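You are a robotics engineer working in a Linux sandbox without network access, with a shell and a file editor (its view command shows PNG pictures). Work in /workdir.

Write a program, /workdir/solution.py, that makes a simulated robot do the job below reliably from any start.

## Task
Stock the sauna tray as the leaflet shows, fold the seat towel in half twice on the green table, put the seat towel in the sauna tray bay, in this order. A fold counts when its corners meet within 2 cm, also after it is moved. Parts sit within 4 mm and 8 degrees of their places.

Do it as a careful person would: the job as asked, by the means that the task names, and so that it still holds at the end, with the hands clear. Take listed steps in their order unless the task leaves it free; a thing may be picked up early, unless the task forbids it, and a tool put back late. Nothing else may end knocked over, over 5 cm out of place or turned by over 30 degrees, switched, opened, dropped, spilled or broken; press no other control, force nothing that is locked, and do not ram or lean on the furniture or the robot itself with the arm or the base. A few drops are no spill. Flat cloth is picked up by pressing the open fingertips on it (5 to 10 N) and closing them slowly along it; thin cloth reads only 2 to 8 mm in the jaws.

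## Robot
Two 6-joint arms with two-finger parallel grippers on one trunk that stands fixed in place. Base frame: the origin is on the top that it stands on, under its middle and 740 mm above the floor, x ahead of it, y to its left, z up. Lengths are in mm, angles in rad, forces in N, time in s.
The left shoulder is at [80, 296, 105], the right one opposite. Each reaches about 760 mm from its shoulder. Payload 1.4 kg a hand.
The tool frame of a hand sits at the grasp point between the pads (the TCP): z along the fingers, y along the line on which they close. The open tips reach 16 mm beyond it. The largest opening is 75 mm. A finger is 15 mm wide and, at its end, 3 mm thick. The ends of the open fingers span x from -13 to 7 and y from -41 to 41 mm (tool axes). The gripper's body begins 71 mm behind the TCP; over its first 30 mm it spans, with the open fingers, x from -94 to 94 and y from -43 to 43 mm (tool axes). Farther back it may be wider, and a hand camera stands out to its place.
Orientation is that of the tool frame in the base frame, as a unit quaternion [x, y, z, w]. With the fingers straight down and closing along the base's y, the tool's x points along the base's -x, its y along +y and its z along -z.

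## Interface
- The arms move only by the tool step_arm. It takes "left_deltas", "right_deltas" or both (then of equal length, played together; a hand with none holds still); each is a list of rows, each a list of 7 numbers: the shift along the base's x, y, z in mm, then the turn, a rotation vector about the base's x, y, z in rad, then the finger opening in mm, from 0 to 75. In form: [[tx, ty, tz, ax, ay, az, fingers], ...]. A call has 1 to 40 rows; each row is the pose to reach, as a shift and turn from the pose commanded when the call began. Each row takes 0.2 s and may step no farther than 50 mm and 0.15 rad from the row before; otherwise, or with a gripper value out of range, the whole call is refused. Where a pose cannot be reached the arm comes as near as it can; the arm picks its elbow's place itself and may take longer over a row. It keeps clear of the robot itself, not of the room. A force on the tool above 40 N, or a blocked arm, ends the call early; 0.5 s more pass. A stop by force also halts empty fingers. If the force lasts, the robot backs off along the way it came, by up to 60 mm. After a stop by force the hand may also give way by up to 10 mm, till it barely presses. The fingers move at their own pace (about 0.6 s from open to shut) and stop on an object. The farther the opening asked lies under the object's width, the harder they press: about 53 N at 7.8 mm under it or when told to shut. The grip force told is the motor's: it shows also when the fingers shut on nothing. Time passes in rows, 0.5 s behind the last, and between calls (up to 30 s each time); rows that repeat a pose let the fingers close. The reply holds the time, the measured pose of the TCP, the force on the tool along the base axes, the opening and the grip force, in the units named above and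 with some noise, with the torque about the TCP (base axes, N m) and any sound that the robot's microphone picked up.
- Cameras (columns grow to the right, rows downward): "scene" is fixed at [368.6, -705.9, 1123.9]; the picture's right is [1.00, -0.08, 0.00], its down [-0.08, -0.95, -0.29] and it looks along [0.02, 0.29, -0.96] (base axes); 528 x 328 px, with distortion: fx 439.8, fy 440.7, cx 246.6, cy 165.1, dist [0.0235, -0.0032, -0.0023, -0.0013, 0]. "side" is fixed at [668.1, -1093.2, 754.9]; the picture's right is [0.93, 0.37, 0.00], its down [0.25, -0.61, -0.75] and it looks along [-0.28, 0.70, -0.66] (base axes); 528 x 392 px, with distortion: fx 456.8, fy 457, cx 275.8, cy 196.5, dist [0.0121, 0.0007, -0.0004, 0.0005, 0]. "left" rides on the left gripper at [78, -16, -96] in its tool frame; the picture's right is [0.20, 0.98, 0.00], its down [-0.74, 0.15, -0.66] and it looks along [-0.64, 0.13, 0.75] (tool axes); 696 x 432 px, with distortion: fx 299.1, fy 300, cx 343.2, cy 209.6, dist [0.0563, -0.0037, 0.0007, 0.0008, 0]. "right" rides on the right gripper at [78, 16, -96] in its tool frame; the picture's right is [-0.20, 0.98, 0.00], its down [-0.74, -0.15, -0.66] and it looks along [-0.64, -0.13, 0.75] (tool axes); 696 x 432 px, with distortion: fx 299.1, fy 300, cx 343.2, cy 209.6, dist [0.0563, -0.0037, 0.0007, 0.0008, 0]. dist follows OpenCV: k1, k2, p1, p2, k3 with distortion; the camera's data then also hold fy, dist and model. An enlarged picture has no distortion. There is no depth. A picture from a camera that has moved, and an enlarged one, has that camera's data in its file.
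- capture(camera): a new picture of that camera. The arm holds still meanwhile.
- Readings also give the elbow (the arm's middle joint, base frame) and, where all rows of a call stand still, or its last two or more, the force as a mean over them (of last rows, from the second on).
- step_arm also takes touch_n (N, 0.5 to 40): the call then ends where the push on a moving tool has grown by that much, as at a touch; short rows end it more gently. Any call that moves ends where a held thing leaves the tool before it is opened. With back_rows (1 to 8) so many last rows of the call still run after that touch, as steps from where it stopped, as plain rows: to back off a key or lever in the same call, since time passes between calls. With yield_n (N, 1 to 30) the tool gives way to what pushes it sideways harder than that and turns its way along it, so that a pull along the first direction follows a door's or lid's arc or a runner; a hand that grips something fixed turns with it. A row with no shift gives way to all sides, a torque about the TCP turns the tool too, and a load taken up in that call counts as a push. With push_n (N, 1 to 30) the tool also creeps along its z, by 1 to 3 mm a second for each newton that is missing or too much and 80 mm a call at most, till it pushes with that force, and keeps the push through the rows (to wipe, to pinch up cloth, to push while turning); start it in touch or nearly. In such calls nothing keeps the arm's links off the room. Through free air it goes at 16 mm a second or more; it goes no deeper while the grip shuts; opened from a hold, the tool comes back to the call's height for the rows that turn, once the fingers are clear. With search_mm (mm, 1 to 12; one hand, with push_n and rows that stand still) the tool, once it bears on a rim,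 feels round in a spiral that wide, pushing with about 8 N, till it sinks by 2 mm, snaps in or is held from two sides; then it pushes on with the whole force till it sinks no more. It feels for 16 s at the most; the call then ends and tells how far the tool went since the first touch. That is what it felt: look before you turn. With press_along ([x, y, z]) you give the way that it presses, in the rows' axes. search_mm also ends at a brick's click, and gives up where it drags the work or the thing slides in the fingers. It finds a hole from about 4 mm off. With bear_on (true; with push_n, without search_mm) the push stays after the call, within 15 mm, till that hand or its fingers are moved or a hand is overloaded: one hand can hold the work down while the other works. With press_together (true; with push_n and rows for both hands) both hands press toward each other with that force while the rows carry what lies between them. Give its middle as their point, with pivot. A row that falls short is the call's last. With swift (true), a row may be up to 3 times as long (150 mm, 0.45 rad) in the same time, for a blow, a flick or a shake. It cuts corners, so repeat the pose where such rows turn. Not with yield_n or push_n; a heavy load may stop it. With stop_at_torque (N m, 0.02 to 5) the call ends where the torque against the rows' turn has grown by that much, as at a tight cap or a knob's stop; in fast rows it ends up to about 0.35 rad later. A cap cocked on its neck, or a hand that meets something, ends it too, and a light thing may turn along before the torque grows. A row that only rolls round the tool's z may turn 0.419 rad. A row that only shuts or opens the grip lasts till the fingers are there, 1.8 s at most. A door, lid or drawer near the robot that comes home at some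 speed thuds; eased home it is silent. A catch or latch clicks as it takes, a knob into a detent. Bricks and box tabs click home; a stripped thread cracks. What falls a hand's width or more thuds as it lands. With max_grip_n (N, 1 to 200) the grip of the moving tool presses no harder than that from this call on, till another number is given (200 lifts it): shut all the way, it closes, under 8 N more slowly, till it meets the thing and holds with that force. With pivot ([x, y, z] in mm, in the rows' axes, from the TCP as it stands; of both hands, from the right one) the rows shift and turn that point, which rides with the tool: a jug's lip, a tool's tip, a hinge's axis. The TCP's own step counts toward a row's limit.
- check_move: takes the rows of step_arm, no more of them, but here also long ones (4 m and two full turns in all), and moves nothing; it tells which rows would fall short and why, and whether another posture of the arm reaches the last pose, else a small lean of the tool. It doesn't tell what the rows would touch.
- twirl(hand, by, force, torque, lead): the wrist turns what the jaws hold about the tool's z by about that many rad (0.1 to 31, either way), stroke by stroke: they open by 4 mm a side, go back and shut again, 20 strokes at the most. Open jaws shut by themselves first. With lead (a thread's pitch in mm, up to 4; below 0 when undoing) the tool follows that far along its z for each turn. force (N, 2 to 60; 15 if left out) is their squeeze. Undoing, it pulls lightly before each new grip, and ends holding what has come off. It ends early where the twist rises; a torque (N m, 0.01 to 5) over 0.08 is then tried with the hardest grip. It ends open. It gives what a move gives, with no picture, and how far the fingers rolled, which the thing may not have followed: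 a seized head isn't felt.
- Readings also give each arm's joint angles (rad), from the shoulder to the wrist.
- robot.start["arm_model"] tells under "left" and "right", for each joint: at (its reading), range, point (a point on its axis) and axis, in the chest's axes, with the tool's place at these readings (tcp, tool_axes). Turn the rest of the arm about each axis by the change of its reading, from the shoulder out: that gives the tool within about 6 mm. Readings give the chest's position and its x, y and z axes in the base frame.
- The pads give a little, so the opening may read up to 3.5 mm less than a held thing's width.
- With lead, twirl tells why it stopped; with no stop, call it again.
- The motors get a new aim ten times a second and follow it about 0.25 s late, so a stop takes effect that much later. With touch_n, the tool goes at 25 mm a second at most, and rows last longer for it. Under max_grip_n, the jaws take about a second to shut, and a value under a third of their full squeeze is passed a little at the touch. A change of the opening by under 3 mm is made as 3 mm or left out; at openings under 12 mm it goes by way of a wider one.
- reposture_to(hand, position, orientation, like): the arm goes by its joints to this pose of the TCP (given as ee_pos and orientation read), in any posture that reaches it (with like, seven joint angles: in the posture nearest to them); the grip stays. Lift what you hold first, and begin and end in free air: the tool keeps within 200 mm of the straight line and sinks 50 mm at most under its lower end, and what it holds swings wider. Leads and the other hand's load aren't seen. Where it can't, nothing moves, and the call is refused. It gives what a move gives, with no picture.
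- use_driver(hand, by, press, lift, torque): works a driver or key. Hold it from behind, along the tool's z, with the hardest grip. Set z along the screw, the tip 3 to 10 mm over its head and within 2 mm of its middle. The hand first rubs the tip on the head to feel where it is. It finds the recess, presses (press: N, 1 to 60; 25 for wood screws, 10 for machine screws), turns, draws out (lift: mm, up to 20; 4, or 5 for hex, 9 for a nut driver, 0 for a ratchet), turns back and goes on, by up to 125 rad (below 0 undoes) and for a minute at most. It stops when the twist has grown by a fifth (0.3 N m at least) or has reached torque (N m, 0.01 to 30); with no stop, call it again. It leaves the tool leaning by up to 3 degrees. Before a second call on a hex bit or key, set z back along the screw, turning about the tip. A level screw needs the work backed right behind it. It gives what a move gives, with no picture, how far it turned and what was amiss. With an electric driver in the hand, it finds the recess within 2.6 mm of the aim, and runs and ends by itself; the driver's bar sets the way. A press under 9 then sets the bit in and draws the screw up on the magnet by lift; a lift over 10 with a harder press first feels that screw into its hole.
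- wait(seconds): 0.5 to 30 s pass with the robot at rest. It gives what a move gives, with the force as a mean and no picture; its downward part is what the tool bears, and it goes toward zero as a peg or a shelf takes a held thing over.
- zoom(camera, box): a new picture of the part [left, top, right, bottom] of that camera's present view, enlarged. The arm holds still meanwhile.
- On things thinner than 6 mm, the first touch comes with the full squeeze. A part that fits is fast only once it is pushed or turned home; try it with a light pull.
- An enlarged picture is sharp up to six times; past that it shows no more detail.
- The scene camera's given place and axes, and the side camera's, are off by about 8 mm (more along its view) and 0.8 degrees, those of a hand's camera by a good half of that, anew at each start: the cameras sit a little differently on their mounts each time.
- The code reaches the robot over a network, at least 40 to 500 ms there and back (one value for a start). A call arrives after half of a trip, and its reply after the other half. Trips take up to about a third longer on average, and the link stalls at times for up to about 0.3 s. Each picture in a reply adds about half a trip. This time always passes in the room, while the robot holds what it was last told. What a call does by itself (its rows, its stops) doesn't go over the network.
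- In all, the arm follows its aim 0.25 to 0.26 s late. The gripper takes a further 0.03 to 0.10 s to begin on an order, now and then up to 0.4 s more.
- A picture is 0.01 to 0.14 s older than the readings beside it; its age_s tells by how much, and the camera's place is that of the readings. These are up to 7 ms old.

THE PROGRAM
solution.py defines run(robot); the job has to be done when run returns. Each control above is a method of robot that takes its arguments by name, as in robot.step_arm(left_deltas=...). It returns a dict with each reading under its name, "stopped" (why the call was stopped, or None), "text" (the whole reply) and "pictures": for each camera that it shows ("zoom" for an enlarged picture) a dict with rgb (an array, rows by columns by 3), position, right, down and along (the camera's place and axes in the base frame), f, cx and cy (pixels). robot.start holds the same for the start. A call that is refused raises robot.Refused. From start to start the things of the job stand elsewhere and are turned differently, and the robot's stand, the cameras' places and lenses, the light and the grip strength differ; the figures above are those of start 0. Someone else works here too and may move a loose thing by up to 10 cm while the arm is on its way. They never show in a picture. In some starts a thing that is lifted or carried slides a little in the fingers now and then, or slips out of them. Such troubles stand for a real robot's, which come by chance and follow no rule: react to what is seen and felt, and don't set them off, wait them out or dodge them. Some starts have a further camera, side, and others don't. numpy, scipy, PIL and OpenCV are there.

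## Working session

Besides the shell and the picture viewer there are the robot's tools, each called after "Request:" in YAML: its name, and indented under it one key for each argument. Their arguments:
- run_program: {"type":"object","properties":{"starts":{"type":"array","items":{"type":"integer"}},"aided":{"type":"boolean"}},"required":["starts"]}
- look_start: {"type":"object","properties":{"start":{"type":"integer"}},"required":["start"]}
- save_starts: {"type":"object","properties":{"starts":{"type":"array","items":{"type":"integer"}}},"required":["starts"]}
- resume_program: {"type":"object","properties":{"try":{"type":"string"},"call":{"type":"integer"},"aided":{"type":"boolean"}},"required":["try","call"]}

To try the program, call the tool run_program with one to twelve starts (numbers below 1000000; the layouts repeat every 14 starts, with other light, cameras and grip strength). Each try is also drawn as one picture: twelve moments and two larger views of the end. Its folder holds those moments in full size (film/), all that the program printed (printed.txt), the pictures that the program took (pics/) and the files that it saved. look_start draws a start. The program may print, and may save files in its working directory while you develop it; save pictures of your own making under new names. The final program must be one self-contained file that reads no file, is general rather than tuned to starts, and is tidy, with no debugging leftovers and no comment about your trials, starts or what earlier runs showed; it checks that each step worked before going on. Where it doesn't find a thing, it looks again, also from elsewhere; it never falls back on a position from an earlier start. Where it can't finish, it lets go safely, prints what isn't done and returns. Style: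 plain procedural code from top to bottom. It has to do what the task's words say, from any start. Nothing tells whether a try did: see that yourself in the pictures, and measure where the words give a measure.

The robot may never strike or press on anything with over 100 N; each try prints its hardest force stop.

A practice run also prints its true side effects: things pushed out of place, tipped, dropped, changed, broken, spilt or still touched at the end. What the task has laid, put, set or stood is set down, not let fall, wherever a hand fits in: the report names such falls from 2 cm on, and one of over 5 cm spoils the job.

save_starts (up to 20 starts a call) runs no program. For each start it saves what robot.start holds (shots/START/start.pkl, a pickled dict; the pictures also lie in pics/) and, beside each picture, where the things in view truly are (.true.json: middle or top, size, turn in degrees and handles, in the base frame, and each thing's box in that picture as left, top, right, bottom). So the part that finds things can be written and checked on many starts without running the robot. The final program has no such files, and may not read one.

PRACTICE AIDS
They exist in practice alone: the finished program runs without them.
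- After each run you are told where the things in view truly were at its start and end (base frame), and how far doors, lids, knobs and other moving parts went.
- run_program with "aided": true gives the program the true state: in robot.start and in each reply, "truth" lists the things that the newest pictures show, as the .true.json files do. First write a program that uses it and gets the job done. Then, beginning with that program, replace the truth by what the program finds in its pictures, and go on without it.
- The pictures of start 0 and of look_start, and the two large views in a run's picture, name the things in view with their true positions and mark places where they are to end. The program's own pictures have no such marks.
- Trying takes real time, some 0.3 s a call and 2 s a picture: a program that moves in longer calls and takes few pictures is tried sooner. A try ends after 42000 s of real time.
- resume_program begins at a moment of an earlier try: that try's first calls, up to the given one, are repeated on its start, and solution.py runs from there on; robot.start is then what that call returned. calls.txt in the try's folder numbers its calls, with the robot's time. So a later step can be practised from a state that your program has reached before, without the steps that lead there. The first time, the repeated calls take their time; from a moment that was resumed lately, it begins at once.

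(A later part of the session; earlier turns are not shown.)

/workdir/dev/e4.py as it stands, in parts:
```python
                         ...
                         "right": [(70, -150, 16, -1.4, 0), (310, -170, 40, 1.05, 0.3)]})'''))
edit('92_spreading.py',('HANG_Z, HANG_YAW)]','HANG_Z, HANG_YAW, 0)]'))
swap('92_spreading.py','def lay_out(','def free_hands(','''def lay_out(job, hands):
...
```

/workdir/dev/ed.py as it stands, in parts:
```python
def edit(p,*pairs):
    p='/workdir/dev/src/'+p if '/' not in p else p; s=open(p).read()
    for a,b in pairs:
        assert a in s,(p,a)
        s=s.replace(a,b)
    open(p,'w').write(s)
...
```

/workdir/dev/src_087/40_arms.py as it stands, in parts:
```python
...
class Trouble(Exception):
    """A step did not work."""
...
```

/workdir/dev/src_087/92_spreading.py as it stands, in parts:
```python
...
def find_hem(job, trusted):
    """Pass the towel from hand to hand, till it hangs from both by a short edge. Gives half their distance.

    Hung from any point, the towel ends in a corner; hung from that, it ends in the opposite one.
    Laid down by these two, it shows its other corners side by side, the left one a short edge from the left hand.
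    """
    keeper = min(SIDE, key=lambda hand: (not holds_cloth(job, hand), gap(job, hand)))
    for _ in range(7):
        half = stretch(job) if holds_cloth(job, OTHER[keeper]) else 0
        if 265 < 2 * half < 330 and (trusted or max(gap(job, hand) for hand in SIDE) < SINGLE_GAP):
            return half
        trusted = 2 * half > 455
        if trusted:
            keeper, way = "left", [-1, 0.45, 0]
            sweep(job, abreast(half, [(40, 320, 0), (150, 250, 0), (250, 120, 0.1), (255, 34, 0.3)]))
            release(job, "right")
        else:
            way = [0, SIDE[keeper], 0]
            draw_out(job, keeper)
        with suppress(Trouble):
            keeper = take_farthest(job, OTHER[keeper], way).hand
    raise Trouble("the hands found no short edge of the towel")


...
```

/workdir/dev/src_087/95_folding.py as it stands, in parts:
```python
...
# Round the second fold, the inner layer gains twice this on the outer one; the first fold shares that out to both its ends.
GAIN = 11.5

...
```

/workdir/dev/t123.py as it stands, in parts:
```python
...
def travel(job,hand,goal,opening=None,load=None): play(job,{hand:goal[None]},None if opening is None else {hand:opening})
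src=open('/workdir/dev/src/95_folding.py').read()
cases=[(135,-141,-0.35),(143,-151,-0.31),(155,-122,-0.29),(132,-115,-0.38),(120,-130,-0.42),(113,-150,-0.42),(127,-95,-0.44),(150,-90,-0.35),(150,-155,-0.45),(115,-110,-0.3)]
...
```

View /workdir/tmp/m.png

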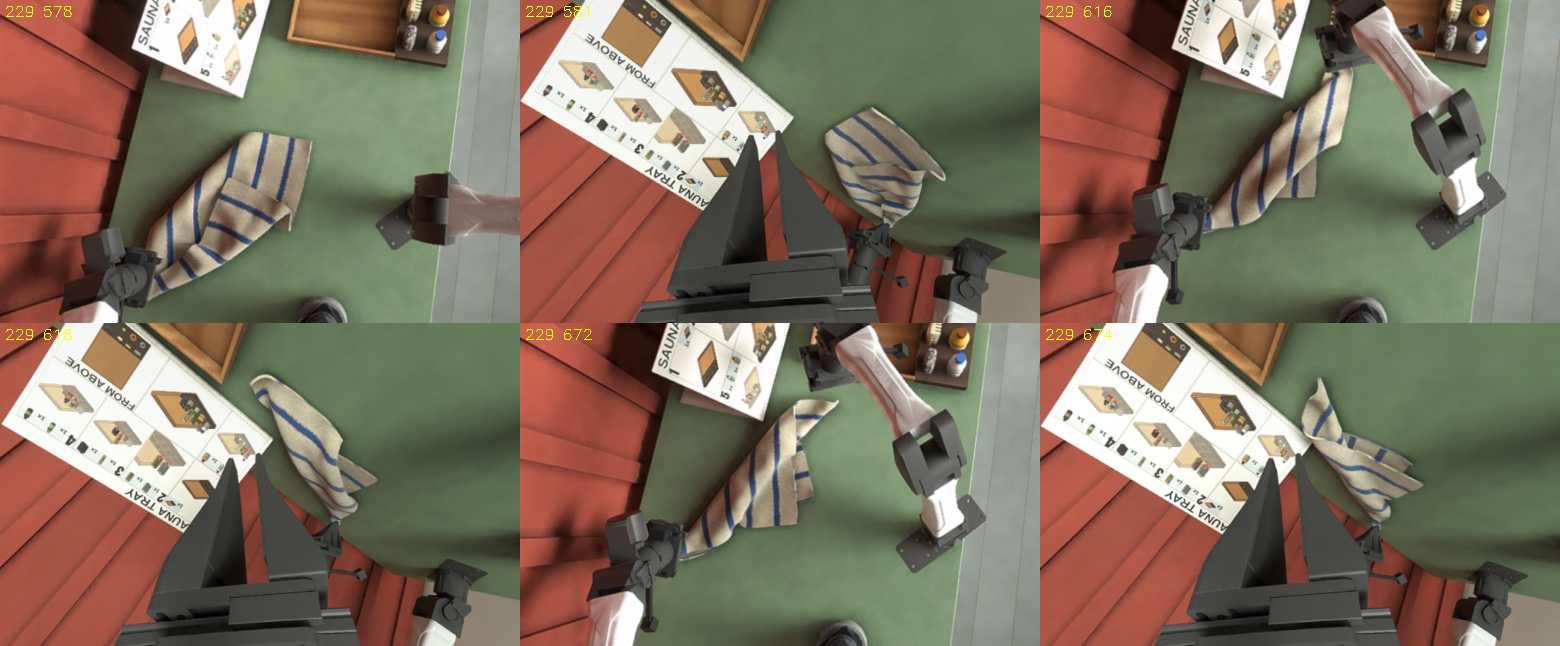

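```bash
cd /workdir; grep -v "  step" runs/087_start229/log.txt | sed -n '1,110p' | cut -c1-175; grep -h -B1 -A48 "^def fit_arm" dev/src/60_survey.py
```

```text
5 t1 MOUNT left share 0.91 80.3 -15.3 -99.6
7 t2 MOUNT right share 0.85 82.7 23.0 -98.9
9 t9 SURVEY
11 t9   locate 11 scene tray col 0.80 share 0.86 moved 1.1 4.8 14.1 | 0.1 -0.1 0.0 
12 t9   locate 12 scene leaflet col 0.87 share 0.45 moved 8.1 4.8 2.7 | -0.1 1.7 -3.8 
12 t9   locate 12 scene leaflet col 0.87 share 0.44 moved 32.1 -7.0 -3.3 | -0.1 -4.9 9.3 
12 t9   locate 12 scene leaflet col 0.87 share 0.48 moved -16.2 -9.8 -4.8 | -0.1 8.3 -16.7 
12 t9   locate 12 scene leaflet col 0.74 share 0.20 moved 27.0 8.4 4.2 | 0.0 -5.0 9.8 
12 t9 FIND_PARTS scene
25 t9   locate 24 scene lotion bottle col 0.73 share 0.88 moved 3.0 0.7 0.0 | -0.0 -0.1 0.1 err 12.0 -0.3 -0.5
25 t9   locate 24 scene lotion bottle col 0.44 share 0.37 moved -4.2 -1.0 -0.0 | -0.0 0.0 -0.3 err -131.2 38.0 -0.5
25 t9   locate 24 scene lotion bottle col 0.30 share 0.19 moved -8.4 -0.0 -5.4 | 0.0 3.4 -0.0 err -128.9 54.4 -35.0
25 t9   locate 24 scene lotion bottle col 0.34 share 0.16 moved -0.6 -0.0 -0.3 | -0.0 -2.8 0.0 err -132.0 54.6 -35.0
25 t9   locate 24 scene lotion bottle col 0.32 share 0.11 moved -2.6 -0.0 -0.6 | 0.0 4.6 -0.0 err -135.8 40.6 -35.0
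25 t9   locate 24 scene lotion bottle col 0.30 share 0.11 moved -2.3 -0.0 0.1 | -0.0 2.6 -0.0 err -143.0 39.0 -35.0
25 t9   locate 24 scene lotion bottle col 0.25 share 0.25 moved -1.2 0.0 -4.1 | -0.0 2.2 -0.0 err -103.3 155.2 -35.0
25 t9   locate 24 scene lotion bottle col 0.49 share 0.22 moved 6.0 0.1 -1.6 | -0.0 -18.8 0.0 err -245.9 -50.1 -34.9
25 t9   locate 24 scene lotion bottle col 0.34 share 0.24 moved -9.2 0.0 -2.3 | -0.0 9.1 0.0 err -108.1 160.0 -35.0
25 t9   locate 19 scene lotion bottle col 0.47 share 0.30 moved -10.9 -0.0 5.8 | -0.0 7.9 -0.0 err -30.4 245.5 -35.0
25 t9   locate 24 scene lotion bottle col 0.37 share 0.16 moved -0.9 -0.0 -3.0 | 0.0 0.4 0.0 err -82.1 159.2 -35.0
25 t9   locate 25 scene lotion bottle col 0.46 share 0.11 moved 5.6 0.0 -1.1 | -0.0 1.4 -0.0 err -413.3 124.1 -35.0
25 t9   locate 24 scene lotion bottle col 0.49 share 0.27 moved 13.6 0.1 -0.3 | 0.0 -3.2 -0.0 err -254.3 -40.9 -34.9
25 t9   locate 25 scene lotion bottle col 0.51 share 0.25 moved -10.2 0.1 -0.7 | -0.0 -2.7 -0.0 err -416.5 118.7 -34.9
25 t9   locate 18 scene lotion bottle col 0.21 share 0.33 moved -2.6 -0.0 -1.7 | -0.0 0.8 0.0 err 129.1 108.4 -35.0
25 t9   locate 19 scene lotion bottle col 0.37 share 0.26 moved 2.8 0.0 -1.8 | -0.0 -0.6 0.0 err -20.7 224.8 -35.0
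25 t9   locate 24 scene lotion bottle col 0.21 share 0.08 moved 1.0 0.0 -3.2 | -0.0 2.9 -0.0 err -11.7 67.4 -35.0
25 t9   locate 18 scene lotion bottle col 0.19 share 0.29 moved 6.4 -3.8 0.1 | 0.0 0.0 0.1 err 127.4 99.2 -0.4
25 t9   locate 19 scene lotion bottle col 0.33 share 0.33 moved 15.7 0.0 2.5 | 0.0 -10.5 0.0 err 237.7 338.5 -35.0
25 t9   locate 19 scene lotion bottle col 0.31 share 0.08 moved -1.9 0.0 0.6 | -0.0 0.5 -0.0 err 242.4 358.4 -35.0
25 t9   locate 24 scene lotion bottle col 0.24 share 0.29 moved -0.6 0.1 -5.5 | 0.0 -2.8 -0.0 err 7.2 5.2 -34.9
25 t9   locate 24 scene lotion bottle col 0.26 share 0.24 moved 6.0 -0.1 -9.8 | 0.0 -3.1 0.0 err 4.3 8.3 -35.1
25 t9   locate 19 scene lotion bottle col 0.28 share 0.23 moved 1.3 0.4 0.0 | -0.0 -0.0 -0.2 err 250.3 351.4 -0.5
25 t9   locate 24 scene lotion bottle col 0.22 share 0.12 moved -10.0 0.0 5.0 | -0.0 4.1 0.0 err -0.6 66.1 -35.0
26 t9   locate 26 scene lotion bottle col 0.72 share 0.76 moved 0.0 -0.2 -0.0 | -0.1 -0.2 0.1 err 11.8 -0.3 -0.5
26 t9   locate 26 scene lotion bottle col 0.72 share 0.74 moved -3.9 11.7 -0.3 | -0.1 -0.1 0.1 err 12.0 -0.5 -0.8
26 t9   locate 26 scene lotion bottle col 0.71 share 0.72 moved 11.8 -4.0 0.2 | -0.1 -0.2 0.0 err 11.6 -0.2 -0.3
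26 t9   locate 24 scene honey bottle col 0.71 share 0.69 moved -0.6 0.3 -0.1 | -0.1 -0.0 -0.0 err 11.4 0.4 -0.1
26 t9   locate 24 scene honey bottle col 0.41 share 0.25 moved 8.1 0.0 2.2 | 0.0 -10.7 0.0 err 5.4 15.0 -19.5
26 t9   locate 19 scene honey bottle col 0.36 share 0.53 moved -1.0 0.3 -0.0 | 0.0 0.0 -0.2 err 163.0 184.2 -0.0
26 t9   locate 24 scene honey bottle col 0.33 share 0.20 moved -2.4 0.0 4.3 | -0.0 2.7 -0.0 err -2.4 92.1 -19.5
26 t9   locate 24 scene honey bottle col 0.32 share 0.15 moved -5.3 -0.0 0.5 | -0.0 5.1 0.0 err -10.3 128.4 -19.5
26 t9   locate 24 scene honey bottle col 0.30 share 0.14 moved -0.5 0.0 4.5 | 0.0 2.7 0.0 err -32.4 102.7 -19.5
26 t9   locate 24 scene honey bottle col 0.29 share 0.16 moved -3.3 0.0 -3.0 | -0.0 0.1 -0.0 err -7.0 -3.2 -19.5
26 t9   locate 24 scene honey bottle col 0.32 share 0.18 moved -3.4 -0.0 4.9 | 0.0 10.4 -0.0 err 5.7 117.4 -19.5
26 t9   locate 24 scene honey bottle col 0.30 share 0.30 moved 10.5 0.0 -1.4 | 0.0 -6.6 -0.0 err 15.7 -12.4 -19.5
26 t9   locate 19 scene honey bottle col 0.24 share 0.17 moved -1.5 -2.5 -0.0 | -0.0 0.0 0.5 err 218.5 237.5 -0.0
26 t9   locate 24 scene honey bottle col 0.27 share 0.23 moved 11.7 0.0 3.0 | -0.0 -7.4 0.0 err -15.6 90.4 -19.5
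26 t9   locate 24 scene honey bottle col 0.33 share 0.22 moved -7.0 -0.0 5.0 | 0.0 4.8 -0.0 err 9.6 -13.7 -19.5
26 t9   locate 24 scene honey bottle col 0.20 share 0.35 moved -0.4 -1.3 0.0 | -0.0 -0.0 0.0 err -4.4 102.7 0.0
26 t9   locate 24 scene honey bottle col 0.26 share 0.20 moved -0.2 0.0 -4.3 | -0.0 4.2 -0.0 err 114.5 147.0 -19.5
26 t9   locate 24 scene honey bottle col 0.36 share 0.28 moved -14.5 -0.0 3.1 | -0.0 14.6 -0.0 err 23.3 16.7 -19.5
26 t9   locate 24 scene honey bottle col 0.26 share 0.24 moved -5.2 -0.7 -0.0 | -0.0 0.0 0.9 err 118.8 143.3 -0.0
26 t9   locate 19 scene honey bottle col 0.25 share 0.19 moved -0.5 -0.0 -3.5 | 0.0 0.2 -0.0 err 153.3 194.2 -19.5
26 t9   locate 24 scene honey bottle col 0.25 share 0.26 moved 2.5 0.0 2.7 | 0.0 -2.5 0.0 err 107.3 125.3 -19.5
26 t9   locate 18 scene honey bottle col 0.20 share 0.17 moved -0.1 -0.0 -2.9 | -0.0 -0.2 0.0 err 249.7 161.9 -19.5
26 t9   locate 19 scene honey bottle col 0.18 share 0.19 moved -1.8 -0.0 -4.1 | 0.0 -2.6 0.0 err 207.9 228.4 -19.5
26 t9   locate 24 scene honey bottle col 0.25 share 0.13 moved 0.1 -0.0 -0.6 | -0.0 -2.7 0.0 err 109.1 137.6 -19.5
26 t9   locate 17 scene honey bottle col 0.23 share 0.18 moved 2.8 -0.1 3.9 | 0.0 -0.4 0.0 err 480.5 -36.9 -19.6
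26 t9   locate 24 scene honey bottle col 0.33 share 0.27 moved 2.5 -0.0 0.6 | 0.0 -6.1 -0.0 err 21.8 240.4 -19.5
26 t9   locate 20 scene honey bottle col 0.19 share 0.02 moved 0.5 -0.0 1.0 | 0.0 -1.0 -0.0 err 155.3 479.2 -19.5
27 t9   locate 27 scene honey bottle col 0.70 share 0.58 moved -0.1 0.2 -0.1 | -0.2 -0.1 0.2 err 11.2 0.7 -0.1
27 t9   locate 27 scene honey bottle col 0.70 share 0.57 moved 11.7 4.1 -0.1 | -0.2 -0.1 -0.7 err 11.0 0.6 -0.1
27 t9   locate 27 scene honey bottle col 0.70 share 0.60 moved -4.1 -11.6 0.1 | -0.1 -0.1 0.4 err 11.2 0.9 0.1
27 t9   locate 19 scene birch bottle col 0.75 share 0.58 moved 3.6 2.4 0.0 | 0.0 -0.1 -0.1 err 12.6 0.4 0.0
27 t9   locate 24 scene birch bottle col 0.42 share 0.19 moved 5.8 0.0 2.9 | -0.0 -9.1 0.0 err -197.9 -132.8 -34.5
27 t9   locate 24 scene birch bottle col 0.41 share 0.18 moved 3.5 0.0 0.2 | 0.0 -5.1 -0.0 err -214.6 -121.2 -34.5
27 t9   locate 24 scene birch bottle col 0.37 share 0.30 moved -3.9 -0.0 -0.7 | 0.0 6.5 0.0 err -200.9 -121.6 -34.5
27 t9   locate 24 scene birch bottle col 0.38 share 0.26 moved -3.0 -0.0 1.8 | -0.0 2.9 -0.0 err -208.6 -130.8 -34.5
27 t9   locate 19 scene birch bottle col 0.35 share 0.16 moved -12.2 0.0 2.4 | -0.0 10.0 -0.0 err -0.5 18.2 -34.5
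27 t9   locate 24 scene birch bottle col 0.31 share 0.12 moved -3.0 -0.0 0.1 | -0.0 2.6 0.0 err -87.2 -105.3 -34.5
27 t9   locate 19 scene birch bottle col 0.32 share 0.19 moved -2.2 -0.0 2.8 | -0.0 -0.1 -0.0 err 53.6 28.8 -34.5
27 t9   locate 24 scene birch bottle col 0.35 share 0.19 moved -4.6 0.0 -2.5 | 0.0 2.4 0.0 err -75.6 -90.9 -34.5
27 t9   locate 18 scene birch bottle col 0.35 share 0.29 moved -2.6 0.0 -0.3 | 0.0 -0.2 -0.0 err 51.5 -40.8 -34.5
27 t9   locate 24 scene birch bottle col 0.32 share 0.15 moved -3.8 0.0 2.9 | 0.0 3.0 0.0 err -68.0 -98.5 -34.5
27 t9   locate 24 scene birch bottle col 0.30 share 0.22 moved 1.0 0.0 -6.2 | 0.0 -3.3 -0.0 err -178.4 -12.4 -34.5
27 t9   locate 18 scene birch bottle col 0.11 share 0.19 moved 3.5 -0.0 -5.0 | -0.0 -2.7 -0.0 err 54.2 -61.6 -34.5
27 t9   locate 20 scene birch bottle col 0.18 share 0.03 moved -0.0 0.1 0.0 | -0.0 -0.0 0.0 err -55.0 246.1 0.0
27 t9   locate 19 scene birch bottle col 0.36 share 0.21 moved 4.8 -0.1 -7.6 | 0.0 0.5 -0.0 err -6.6 -4.7 -34.6
27 t9   locate 19 scene birch bottle col 0.37 share 0.20 moved -1.2 0.0 0.2 | -0.0 -2.6 0.0 err 187.3 208.5 -34.5
27 t9   locate 21 scene birch bottle col 0.16 share 0.01 moved -0.7 -0.3 -0.0 | -0.0 0.0 -0.0 err -263.7 301.7 -0.0
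27 t9   locate 19 scene birch bottle col 0.19 share 0.14 moved -3.1 -0.0 -1.6 | -0.0 1.5 -0.0 err 1.5 16.4 -34.5
27 t9   locate 20 scene birch bottle col 0.15 share 0.01 moved -1.0 -0.9 -0.0 | -0.0 -0.0 -0.0 err -296.0 197.1 -0.0
27 t9   locate 24 scene birch bottle col 0.30 share 0.20 moved 2.8 -0.0 2.7 | -0.0 -7.3 0.0 err -184.3 -14.1 -34.5
27 t9   locate 25 scene birch bottle col 0.29 share 0.15 moved 2.5 -0.0 -4.3 | -0.0 0.1 0.0 err -276.4 82.3 -34.5
27 t9   locate 25 scene birch bottle col 0.17 share 0.00 moved 0.7 -0.6 -0.0 | -0.0 -0.0 0.0 err -318.3 109.4 -0.0
27 t9   locate 20 scene birch bottle col 0.21 share 0.01 moved -0.8 0.0 -0.0 | 0.0 0.9 -0.0 err -39.0 246.0 -34.5
27 t9   locate 20 scene birch bottle col 0.21 share 0.02 moved -1.0 -0.0 -0.0 | -0.0 0.0 -0.0 err -55.0 253.0 -34.5
28 t9   locate 28 scene birch bottle col 0.79 share 0.66 moved -0.0 -0.3 -0.0 | -0.1 -0.2 -0.0 err 12.4 0.1 -0.0
28 t9   locate 28 scene birch bottle col 0.79 share 0.64 moved -3.9 11.6 -0.1 | -0.0 -0.1 -0.1 err 12.5 -0.0 -0.1
28 t9   locate 28 scene birch bottle col 0.79 share 0.63 moved 3.8 -12.2 0.1 | -0.1 -0.2 0.1 err 12.2 0.3 0.1
28 t9   locate 19 scene tar bottle col 0.75 share 0.63 moved 1.8 2.7 -0.1 | -0.0 -0.3 0.0 err 11.5 0.7 -0.6
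28 t9   locate 24 scene tar bottle col 0.50 share 0.32 moved -1.7 -1.3 0.0 | -0.0 0.1 0.3 err -63.6 -155.3 -0.5
28 t9   locate 23 scene tar bottle col 0.40 share 0.11 moved 1.0 -2.5 0.0 | -0.0 0.0 0.1 err -77.0 -252.5 -0.5
28 t9   locate 24 scene tar bottle col 0.32 share 0.15 moved 3.8 0.0 1.0 | -0.0 -5.1 0.0 err -158.0 -83.5 -38.0
28 t9   locate 24 scene tar bottle col 0.31 share 0.14 moved -0.7 0.0 0.8 | -0.0 1.1 -0.0 err -158.8 -81.7 -38.0
28 t9   locate 24 scene tar bottle col 0.26 share 0.33 moved -3.8 -1.8 0.0 | 0.0 -0.0 -0.5 err -153.8 -75.8 -0.5
28 t9   locate 20 scene tar bottle col 0.54 share 0.22 moved -6.9 -0.0 -2.5 | -0.0 7.0 0.0 err -52.0 208.1 -38.0
28 t9   locate 24 scene tar bottle col 0.37 share 0.26 moved 11.1 -0.0 -1.6 | -0.0 -5.4 0.0 err -84.7 -148.1 -38.0
28 t9   locate 24 scene tar bottle col 0.31 share 0.08 moved -10.3 -0.0 -0.4 | -0.0 11.8 0.0 err -156.1 -81.3 -38.0
28 t9   locate 24 scene tar bottle col 0.45 share 0.34 moved -0.4 -0.0 -1.1 | -0.0 0.7 0.0 err -111.1 46.0 -38.0
28 t9   locate 24 scene tar bottle col 0.30 share 0.16 moved -20.9 0.0 -0.8 | 0.0 12.3 -0.0 err -153.2 -81.7 -38.0
28 t9   locate 25 scene tar bottle col 0.32 share 0.12 moved -1.4 0.5 0.0 | 0.0 0.0 0.2 err -279.4 38.5 -0.5
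28 t9   locate 25 scene tar bottle col 0.28 share 0.07 moved -1.1 -0.7 0.0 | 0.0 0.0 0.1 err -255.1 -50.7 -0.5
28 t9   locate 19 scene tar bottle col 0.35 share 0.15 moved 0.0 1.0 0.0 | 0.0 -0.0 -0.1 err 218.0 231.0 -0.5
28 t9   locate 24 scene tar bottle col 0.29 share 0.18 moved 2.7 0.0 -1.7 | -0.0 -8.7 0.0 err -120.2 35.7 -38.0
28 t9   locate 25 scene tar bottle col 0.37 share 0.27 moved -16.4 -0.0 2.5 | -0.0 8.5 -0.0 err -216.3 128.0 -38.0
28 t9   locate 24 scene tar bottle col 0.41 share 0.23 moved -15.6 0.0 -6.1 | 0.0 4.7 -0.0 err -9.3 -22.2 -38.0
28 t9   locate 24 scene tar bottle col 0.40 share 0.35 moved -11.6 -0.0 1.2 | -0.0 4.5 -0.0 err -117.2 61.2 -38.0
28 t9   locate 22 scene tar bottle col 0.38 share 0.28 moved -2.9 -0.0 4.7 | 0.0 -1.2 0.0 err 123.8 -402.4 -8.0
28 t9   locate 19 scene tar bottle col 0.34 share 0.22 moved -7.4 -0.0 -2.8 | 0.0 8.3 -0.0 err 206.7 220.9 -38.0

def fit_arm(job, sightings):
    """Fit the right arm's errors, and the tray's place, to the hand camera's sightings of the tray."""
    q, seen, weights = (np.array(column) for column in zip(*sightings))
    arm, spread = job.arms["right"], np.r_[ERROR_SPREAD, 15, 15, 0.015]

    def misfit(x):
        arm.errors, (dx, dy, yaw) = np.split(x * spread, [15])
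        tray = job.tray @ shift(dx, dy, 0) @ turn(2, yaw)
        off = (weights @ to_vector(inv(tray) @ true_links(job, "right", q)[3] @ mount(job, "right") @ seen)[..., None])[..., 0]
        return np.r_[(off / (1 + (off ** 2).sum(1, keepdims=True) / 20) ** 0.25).ravel(), x]

    result = least_squares(misfit, np.zeros(18))
    good = norm(misfit(result.x)[:-18].reshape(-1, 6), axis=1) < 4.5
    dx, dy, yaw = (result.x * spread)[15:]
    return job.tray @ shift(dx, dy, 0) @ turn(2, yaw), good.sum()


def tour(job, hand, postures, count):
    """Stop in turn at so many of the postures, as unlike each other as can be."""
    chosen = [nearest(postures, joints_now(job, hand))]
    while len(chosen) < count:
        chosen.append(postures[norm(postures[:, None] - chosen, axis=2).min(1).argmax()])
    while chosen:
        travel(job, hand, chosen.pop(norm(chosen - joints_now(job, hand), axis=1).argmin()), 75)
        yield joints_now(job, hand)


def calibrate(job):
    """Learn where the right hand truly is by looking at the tray from many sides. Gives the tray's pose that fits best."""
    sightings, tray, good = [], job.tray, 0
    for q in tour(job, "right", viewpoints(job, "right", apply(job.tray, np.array([[0, -50, 30]]))[0], 280, 420), 9):
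        view = hide_parts(job, look(job, "right", around(TRAY, tray, 60)))
        found = locate(view, TRAY, tray, doubt_about(tray, view.pose, *((12, 0.055) if good < 4 else (6, 0.015))))
        if found.share > 0.55:
            doubt = 4 * inv(found.information + 1e-6 * np.eye(6)) + doubt_about(tray, view.pose, 0.7, 0.002)
            sightings.append((q, inv(view.pose) @ found.pose, inv(np.linalg.cholesky(doubt))))
            tray, good = fit_arm(job, sightings)
    if good < 6:
        raise Trouble("the right camera's views of the tray do not agree")
    return tray


def landmarks(view):
    """The rays, in the camera's frame, of the picture's distinctive points, and what each looks like."""
    free = 1 - cv2.dilate(view.hidden, np.ones((25, 25)))
    keys, looks = cv2.SIFT_create(contrastThreshold=0.015).detectAndCompute(np.uint8(view.rgb.mean(2)), free)
    if len(keys) < 2:
        return np.zeros((2, 3)), np.zeros((2, 128))
    flat = (np.array([key.pt for key in keys]) - view.lens[:2, 2]) / view.lens.diagonal()[:2]
```

```bash
cd /workdir; grep -E "right tray col| fit |SAY|MOUNT" runs/087_start229/log.txt | head -48 | cut -c1-135; grep -h -A26 "^def find_mount" dev/src/*.py; for f in runs/08[3-7]_*/log.txt; do echo -n "$(echo $f | cut -c15-17):$(grep -m1 'MOUNT right' $f | cut -d' ' -f6-9),$(awk '/STOCK/{exit} / fit /{g=$7"/"$8} END{print g}' $f)  "; done
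```

```text
5 t1 MOUNT left share 0.91 80.3 -15.3 -99.6
7 t2 MOUNT right share 0.85 82.7 23.0 -98.9
37 t41   locate 37 right tray col 0.66 share 0.62 moved 6.5 -8.1 35.6 | 2.4 -3.7 1.1 err 10.6 -10.2 35.5
37 t41  fit share 0.62 right 1 1 0.1 0.1 0.2 2.5 3.9 -1.5 | 0.5 0.1 -1.4 0.0 0.0 0.0 tray 508.0 -503.5
39 t44   locate 39 right tray col 0.63 share 0.73 moved -7.3 -3.6 -2.3 | 0.7 1.5 -0.4 err -1.6 0.7 -2.3
39 t44  fit share 0.73 right 1 2 0.4 0.9 0.6 1.6 4.6 -1.5 | 0.7 0.3 -0.8 0.1 -0.2 -0.0 tray 505.6 -506.2
41 t48   locate 41 right tray col 0.54 share 0.78 moved -3.6 -0.2 -2.8 | -0.2 0.4 -0.3 err 1.0 -1.9 -2.8
41 t48  fit share 0.78 right 2 3 0.5 0.8 0.7 1.6 4.9 -1.4 | 0.7 0.2 0.0 -0.1 -0.0 0.0 tray 505.0 -505.1
43 t51   locate 43 right tray col 0.28 share 0.26 moved 4.3 -35.8 27.8 | -3.5 0.2 -2.0 err -18.8 -30.7 27.7
45 t53   locate 45 right tray col 0.21 share 0.15 moved -31.6 -52.8 33.2 | -5.7 2.1 -5.5 err -55.3 -16.9 33.1
47 t56   locate 47 right tray col 0.33 share 0.93 moved 3.8 -2.8 -2.9 | -0.5 -0.4 -0.8 err 3.8 -7.6 -2.9
47 t56  fit share 0.93 right 4 4 0.6 0.5 0.7 1.8 4.8 -1.4 | 0.7 0.3 0.8 0.0 -0.1 -0.1 tray 505.1 -505.7
49 t60   locate 49 right tray col 0.60 share 0.82 moved 0.3 -0.6 -0.2 | -0.4 -0.0 -0.1 err 2.9 -4.3 -0.2
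49 t60  fit share 0.82 right 4 5 0.5 0.5 0.6 1.8 4.7 -1.4 | 0.7 0.2 0.9 0.1 -0.1 -0.1 tray 505.3 -505.5
51 t63   locate 51 right tray col 0.45 share 0.91 moved 0.7 -1.9 -0.5 | -0.2 -0.1 -0.3 err 2.5 -5.2 -0.5
51 t63  fit share 0.91 right 5 6 0.6 0.4 0.6 1.9 4.6 -1.4 | 0.7 0.2 1.0 0.1 -0.1 -0.0 tray 505.2 -505.6
53 t68   locate 53 right tray col 0.77 share 0.81 moved -0.7 -2.4 -1.2 | -0.4 0.4 -0.0 err 1.1 -4.8 -1.2
53 t68  fit share 0.81 right 5 7 0.6 0.3 0.6 2.0 4.5 -1.5 | 0.7 0.3 0.9 -0.0 -0.1 0.1 tray 505.3 -505.6
53 t68 SAY Trying again: the right camera's views of the tray do not agree.
55 t69 MOUNT left share 0.93 80.2 -15.6 -99.6
57 t70 MOUNT right share 0.87 82.6 22.9 -98.8
89 t112   locate 89 right tray col 0.68 share 0.71 moved 11.4 3.1 26.7 | 3.6 -2.6 -0.5 err 21.7 -5.9 26.7
89 t112  fit share 0.71 right 1 1 0.2 0.2 0.2 2.5 3.4 -1.8 | 0.4 -0.1 -0.3 -0.0 0.0 0.0 tray 509.3 -500.7
91 t116   locate 91 right tray col 0.69 share 0.88 moved -3.3 -8.1 -4.7 | 0.7 1.2 -0.9 err -0.7 -2.4 -4.7
91 t116  fit share 0.88 right 1 2 0.7 0.6 0.4 1.7 4.7 -1.4 | 0.7 0.3 1.9 -0.2 -0.4 -0.3 tray 504.9 -506.5
93 t120   locate 93 right tray col 0.26 share 0.93 moved 2.2 0.4 0.8 | -0.1 -0.7 -0.0 err 4.5 -5.7 0.8
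93 t120  fit share 0.93 right 2 3 0.7 0.7 0.4 1.8 4.3 -1.5 | 0.6 0.3 1.9 -0.3 -0.4 -0.3 tray 505.5 -506.5
95 t123   locate 95 right tray col 0.23 share 0.15 moved -26.6 -54.7 28.6 | -6.2 2.8 -4.7 err -52.6 -23.0 28.5
97 t128   locate 97 right tray col 0.59 share 0.54 moved 19.5 -2.5 -16.2 | -0.7 -0.8 -0.1 err 15.3 -20.0 -16.2
99 t130   locate 99 right tray col 0.62 share 0.75 moved -6.4 1.5 0.7 | 0.5 1.0 0.4 err 0.1 0.9 0.7
99 t130  fit share 0.75 right 3 4 0.5 0.4 0.3 1.9 4.3 -2.0 | 0.7 0.3 0.9 -0.1 -0.3 -0.2 tray 504.6 -506.0
101 t135   locate 101 right tray col 0.47 share 0.90 moved -0.2 -0.4 1.4 | -0.2 -0.2 0.3 err 2.1 -4.0 1.4
101 t135  fit share 0.90 right 4 5 0.5 0.3 0.3 2.1 4.4 -1.8 | 0.7 0.3 0.8 -0.2 -0.4 -0.2 tray 504.4 -505.9
103 t139   locate 103 right tray col 0.69 share 0.78 moved -1.2 -2.4 -0.1 | -1.0 -0.2 0.4 err 0.0 -4.4 -0.1
103 t139  fit share 0.78 right 3 6 0.6 0.4 0.5 2.1 4.4 -1.5 | 0.7 0.3 1.3 -0.0 -0.2 -0.3 tray 504.9 -505.9
105 t142   locate 105 right tray col 0.68 share 0.82 moved -2.0 1.0 0.3 | -0.0 0.4 0.2 err 2.3 -1.9 0.3
105 t142  fit share 0.82 right 5 7 0.6 0.4 0.5 2.0 4.3 -1.6 | 0.7 0.3 1.0 0.2 -0.1 -0.3 tray 504.8 -505.7
105 t142 SAY Trying again: the right camera's views of the tray do not agree.
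107 t144 MOUNT left share 0.93 80.1 -16.0 -99.6
109 t145 MOUNT right share 0.89 82.7 22.9 -98.8
141 t187   locate 141 right tray col 0.66 share 0.87 moved 11.7 2.1 29.4 | 4.5 -2.6 -0.6 err 21.0 -6.9 29.3
141 t187  fit share 0.87 right 1 1 0.2 0.2 0.2 2.5 4.2 -2.2 | 0.6 0.0 0.4 -0.0 0.0 0.0 tray 505.6 -502.5
143 t190   locate 143 right tray col 0.70 share 0.87 moved -1.6 -5.2 -3.9 | -0.0 0.9 -0.5 err -1.1 -3.1 -3.9
143 t190  fit share 0.87 right 2 2 0.7 0.2 0.3 2.2 5.0 -1.4 | 0.7 0.3 1.5 -0.1 -0.4 -0.2 tray 504.1 -506.0
145 t195   locate 145 right tray col 0.27 share 0.92 moved 3.4 -0.7 1.0 | -0.2 -0.9 -0.3 err 3.9 -6.7 1.0
145 t195  fit share 0.92 right 3 3 0.6 0.3 0.4 2.3 4.4 -1.7 | 0.7 0.3 1.3 -0.2 -0.5 -0.2 tray 504.6 -506.1
147 t198   locate 147 right tray col 0.32 share 0.13 moved 47.4 -46.0 89.6 | -11.6 -4.1 5.4 err 3.9 -67.2 89.3
149 t203   locate 149 right tray col 0.58 share 0.54 moved 21.7 -3.6 -17.0 | -0.7 -1.0 -0.3 err 15.1 -21.8 -17.0
def find_mount(job, hand):
    """Learn how a hand's camera sits on its mount from where it sees the open fingers."""
    set_fingers(job, hand, 75)
    view = make_view(job.robot.capture(camera=hand)["pictures"][hand])
    view.pose, tool = job.arms[hand].mount, np.eye(4)
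    doubt = doubt_about(tool, view.pose, (4, 4, 9), 0.008)
    seen, _, share = fit_edges(view, FINGERS, match_edges(view, FINGERS, tool, np.linalg.cholesky(doubt)), tool, doubt, 4)
    if share < 0.6:
        raise Trouble(f"the {hand} camera does not show its fingers")
    job.arms[hand].mount = inv(seen) @ view.pose


def fit_arm(job, sightings):
    """Fit the right arm's errors, and the tray's place, to the hand camera's sightings of the tray."""
    q, seen, weights = (np.array(column) for column in zip(*sightings))
    arm, spread = job.arms["right"], np.r_[ERROR_SPREAD, 15, 15, 0.015]

    def misfit(x):
        arm.errors, (dx, dy, yaw) = np.split(x * spread, [15])
        tray = job.tray @ shift(dx, dy, 0) @ turn(2, yaw)
        off = (weights @ to_vector(inv(tray) @ true_links(job, "right", q)[3] @ mount(job, "right") @ seen)[..., None])[..., 0]
        return np.r_[(off / (1 + (off ** 2).sum(1, keepdims=True) / 20) ** 0.25).ravel(), x]

    result = least_squares(misfit, np.zeros(18))
    good = norm(misfit(result.x)[:-18].reshape(-1, 6), axis=1) < 4.5
    dx, dy, yaw = (result.x * spread)[15:]
    return job.tray @ shift(dx, dy, 0) @ turn(2, yaw), good.sum()
174:0.91 82.3 18.2 -96.8,6/8  176:0.89 79.1 14.7 -92.0,7/9  178:0.87 79.9 13.4 -89.4,8/9  179:0.90 85.0 15.2 -104.6,9/9  182:0.87 75.6 16.2 -95.2,8/9  183:0.90 78.4 14.3 -94.4,9/9  184:0.81 74.7 17.1 -94.8,8/9  180:0.85 72.5 18.1 -96.1,9/9  181:0.81 88.5 17.0 -101.2,8/8  185:0.88 78.5 20.8 -95.3,8/9  186:0.91 79.9 15.5 -92.0,8/8  187:0.86 76.8 18.9 -98.5,8/9  189:0.81 83.9 15.5 -94.2,9/9  191:0.93 75.1 14.3 -96.3,8/9  188:0.88 78.2 12.9 -92.8,7/8  190:0.93 74.9 11.3 -88.4,9/9  192:0.83 77.8 14.8 -95.6,8/9  193:0.81 69.9 14.7 -91.8,8/9  194:0.91 79.1 18.9 -95.6,8/9  200:0.90 74.2 17.8 -85.3,8/8  201:0.91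 75.5 12.9 -93.4,6/9  196:0.91 75.5 19.3 -94.0,8/8  197:0.91 74.6 15.6 -94.3,8/9  203:0.89 73.1 17.2 -90.8,9/9  205:0.88 77.4 17.3 -93.4,9/9  207:0.88 79.6 14.0 -95.4,8/9  208:0.90 71.5 18.8 -91.3,9/9  215:0.88 82.7 18.1 -98.0,7/9  198:0.90 76.9 12.9 -97.0,8/9  199:0.86 80.9 13.2 -95.8,9/9  202:0.91 74.7 15.7 -94.4,8/9  210:0.90 77.4 14.8 -99.8,9/9  229:0.85 82.7 23.0 -98.9,6/7  243:0.88 82.3 15.1 -101.9,7/9  
```

```bash
cd /workdir/dev && python - <<'EOF'
from ed import *
edit('60_survey.py',('axis=1) < 4.5\n    dx','axis=1) < 5.5\n    dx'),('    if good < 6:\n        raise Trouble("the right camera','    if good < 5:\n        raise Trouble("the right camera'))
edit('92_spreading.py',('[-1, 0.45, 0]','[-1, 0.3, 0]'))
edit('95_folding.py',('GAIN = 11.5','GAIN = 12.5'))
EOF
cd ..; sh dev/build.sh dev/xlib.py && cd dev && python names.py && rm -rf src_088 && cp -r src src_088
```

```text
unused ['run'] twice ['i'] lines 2697
```

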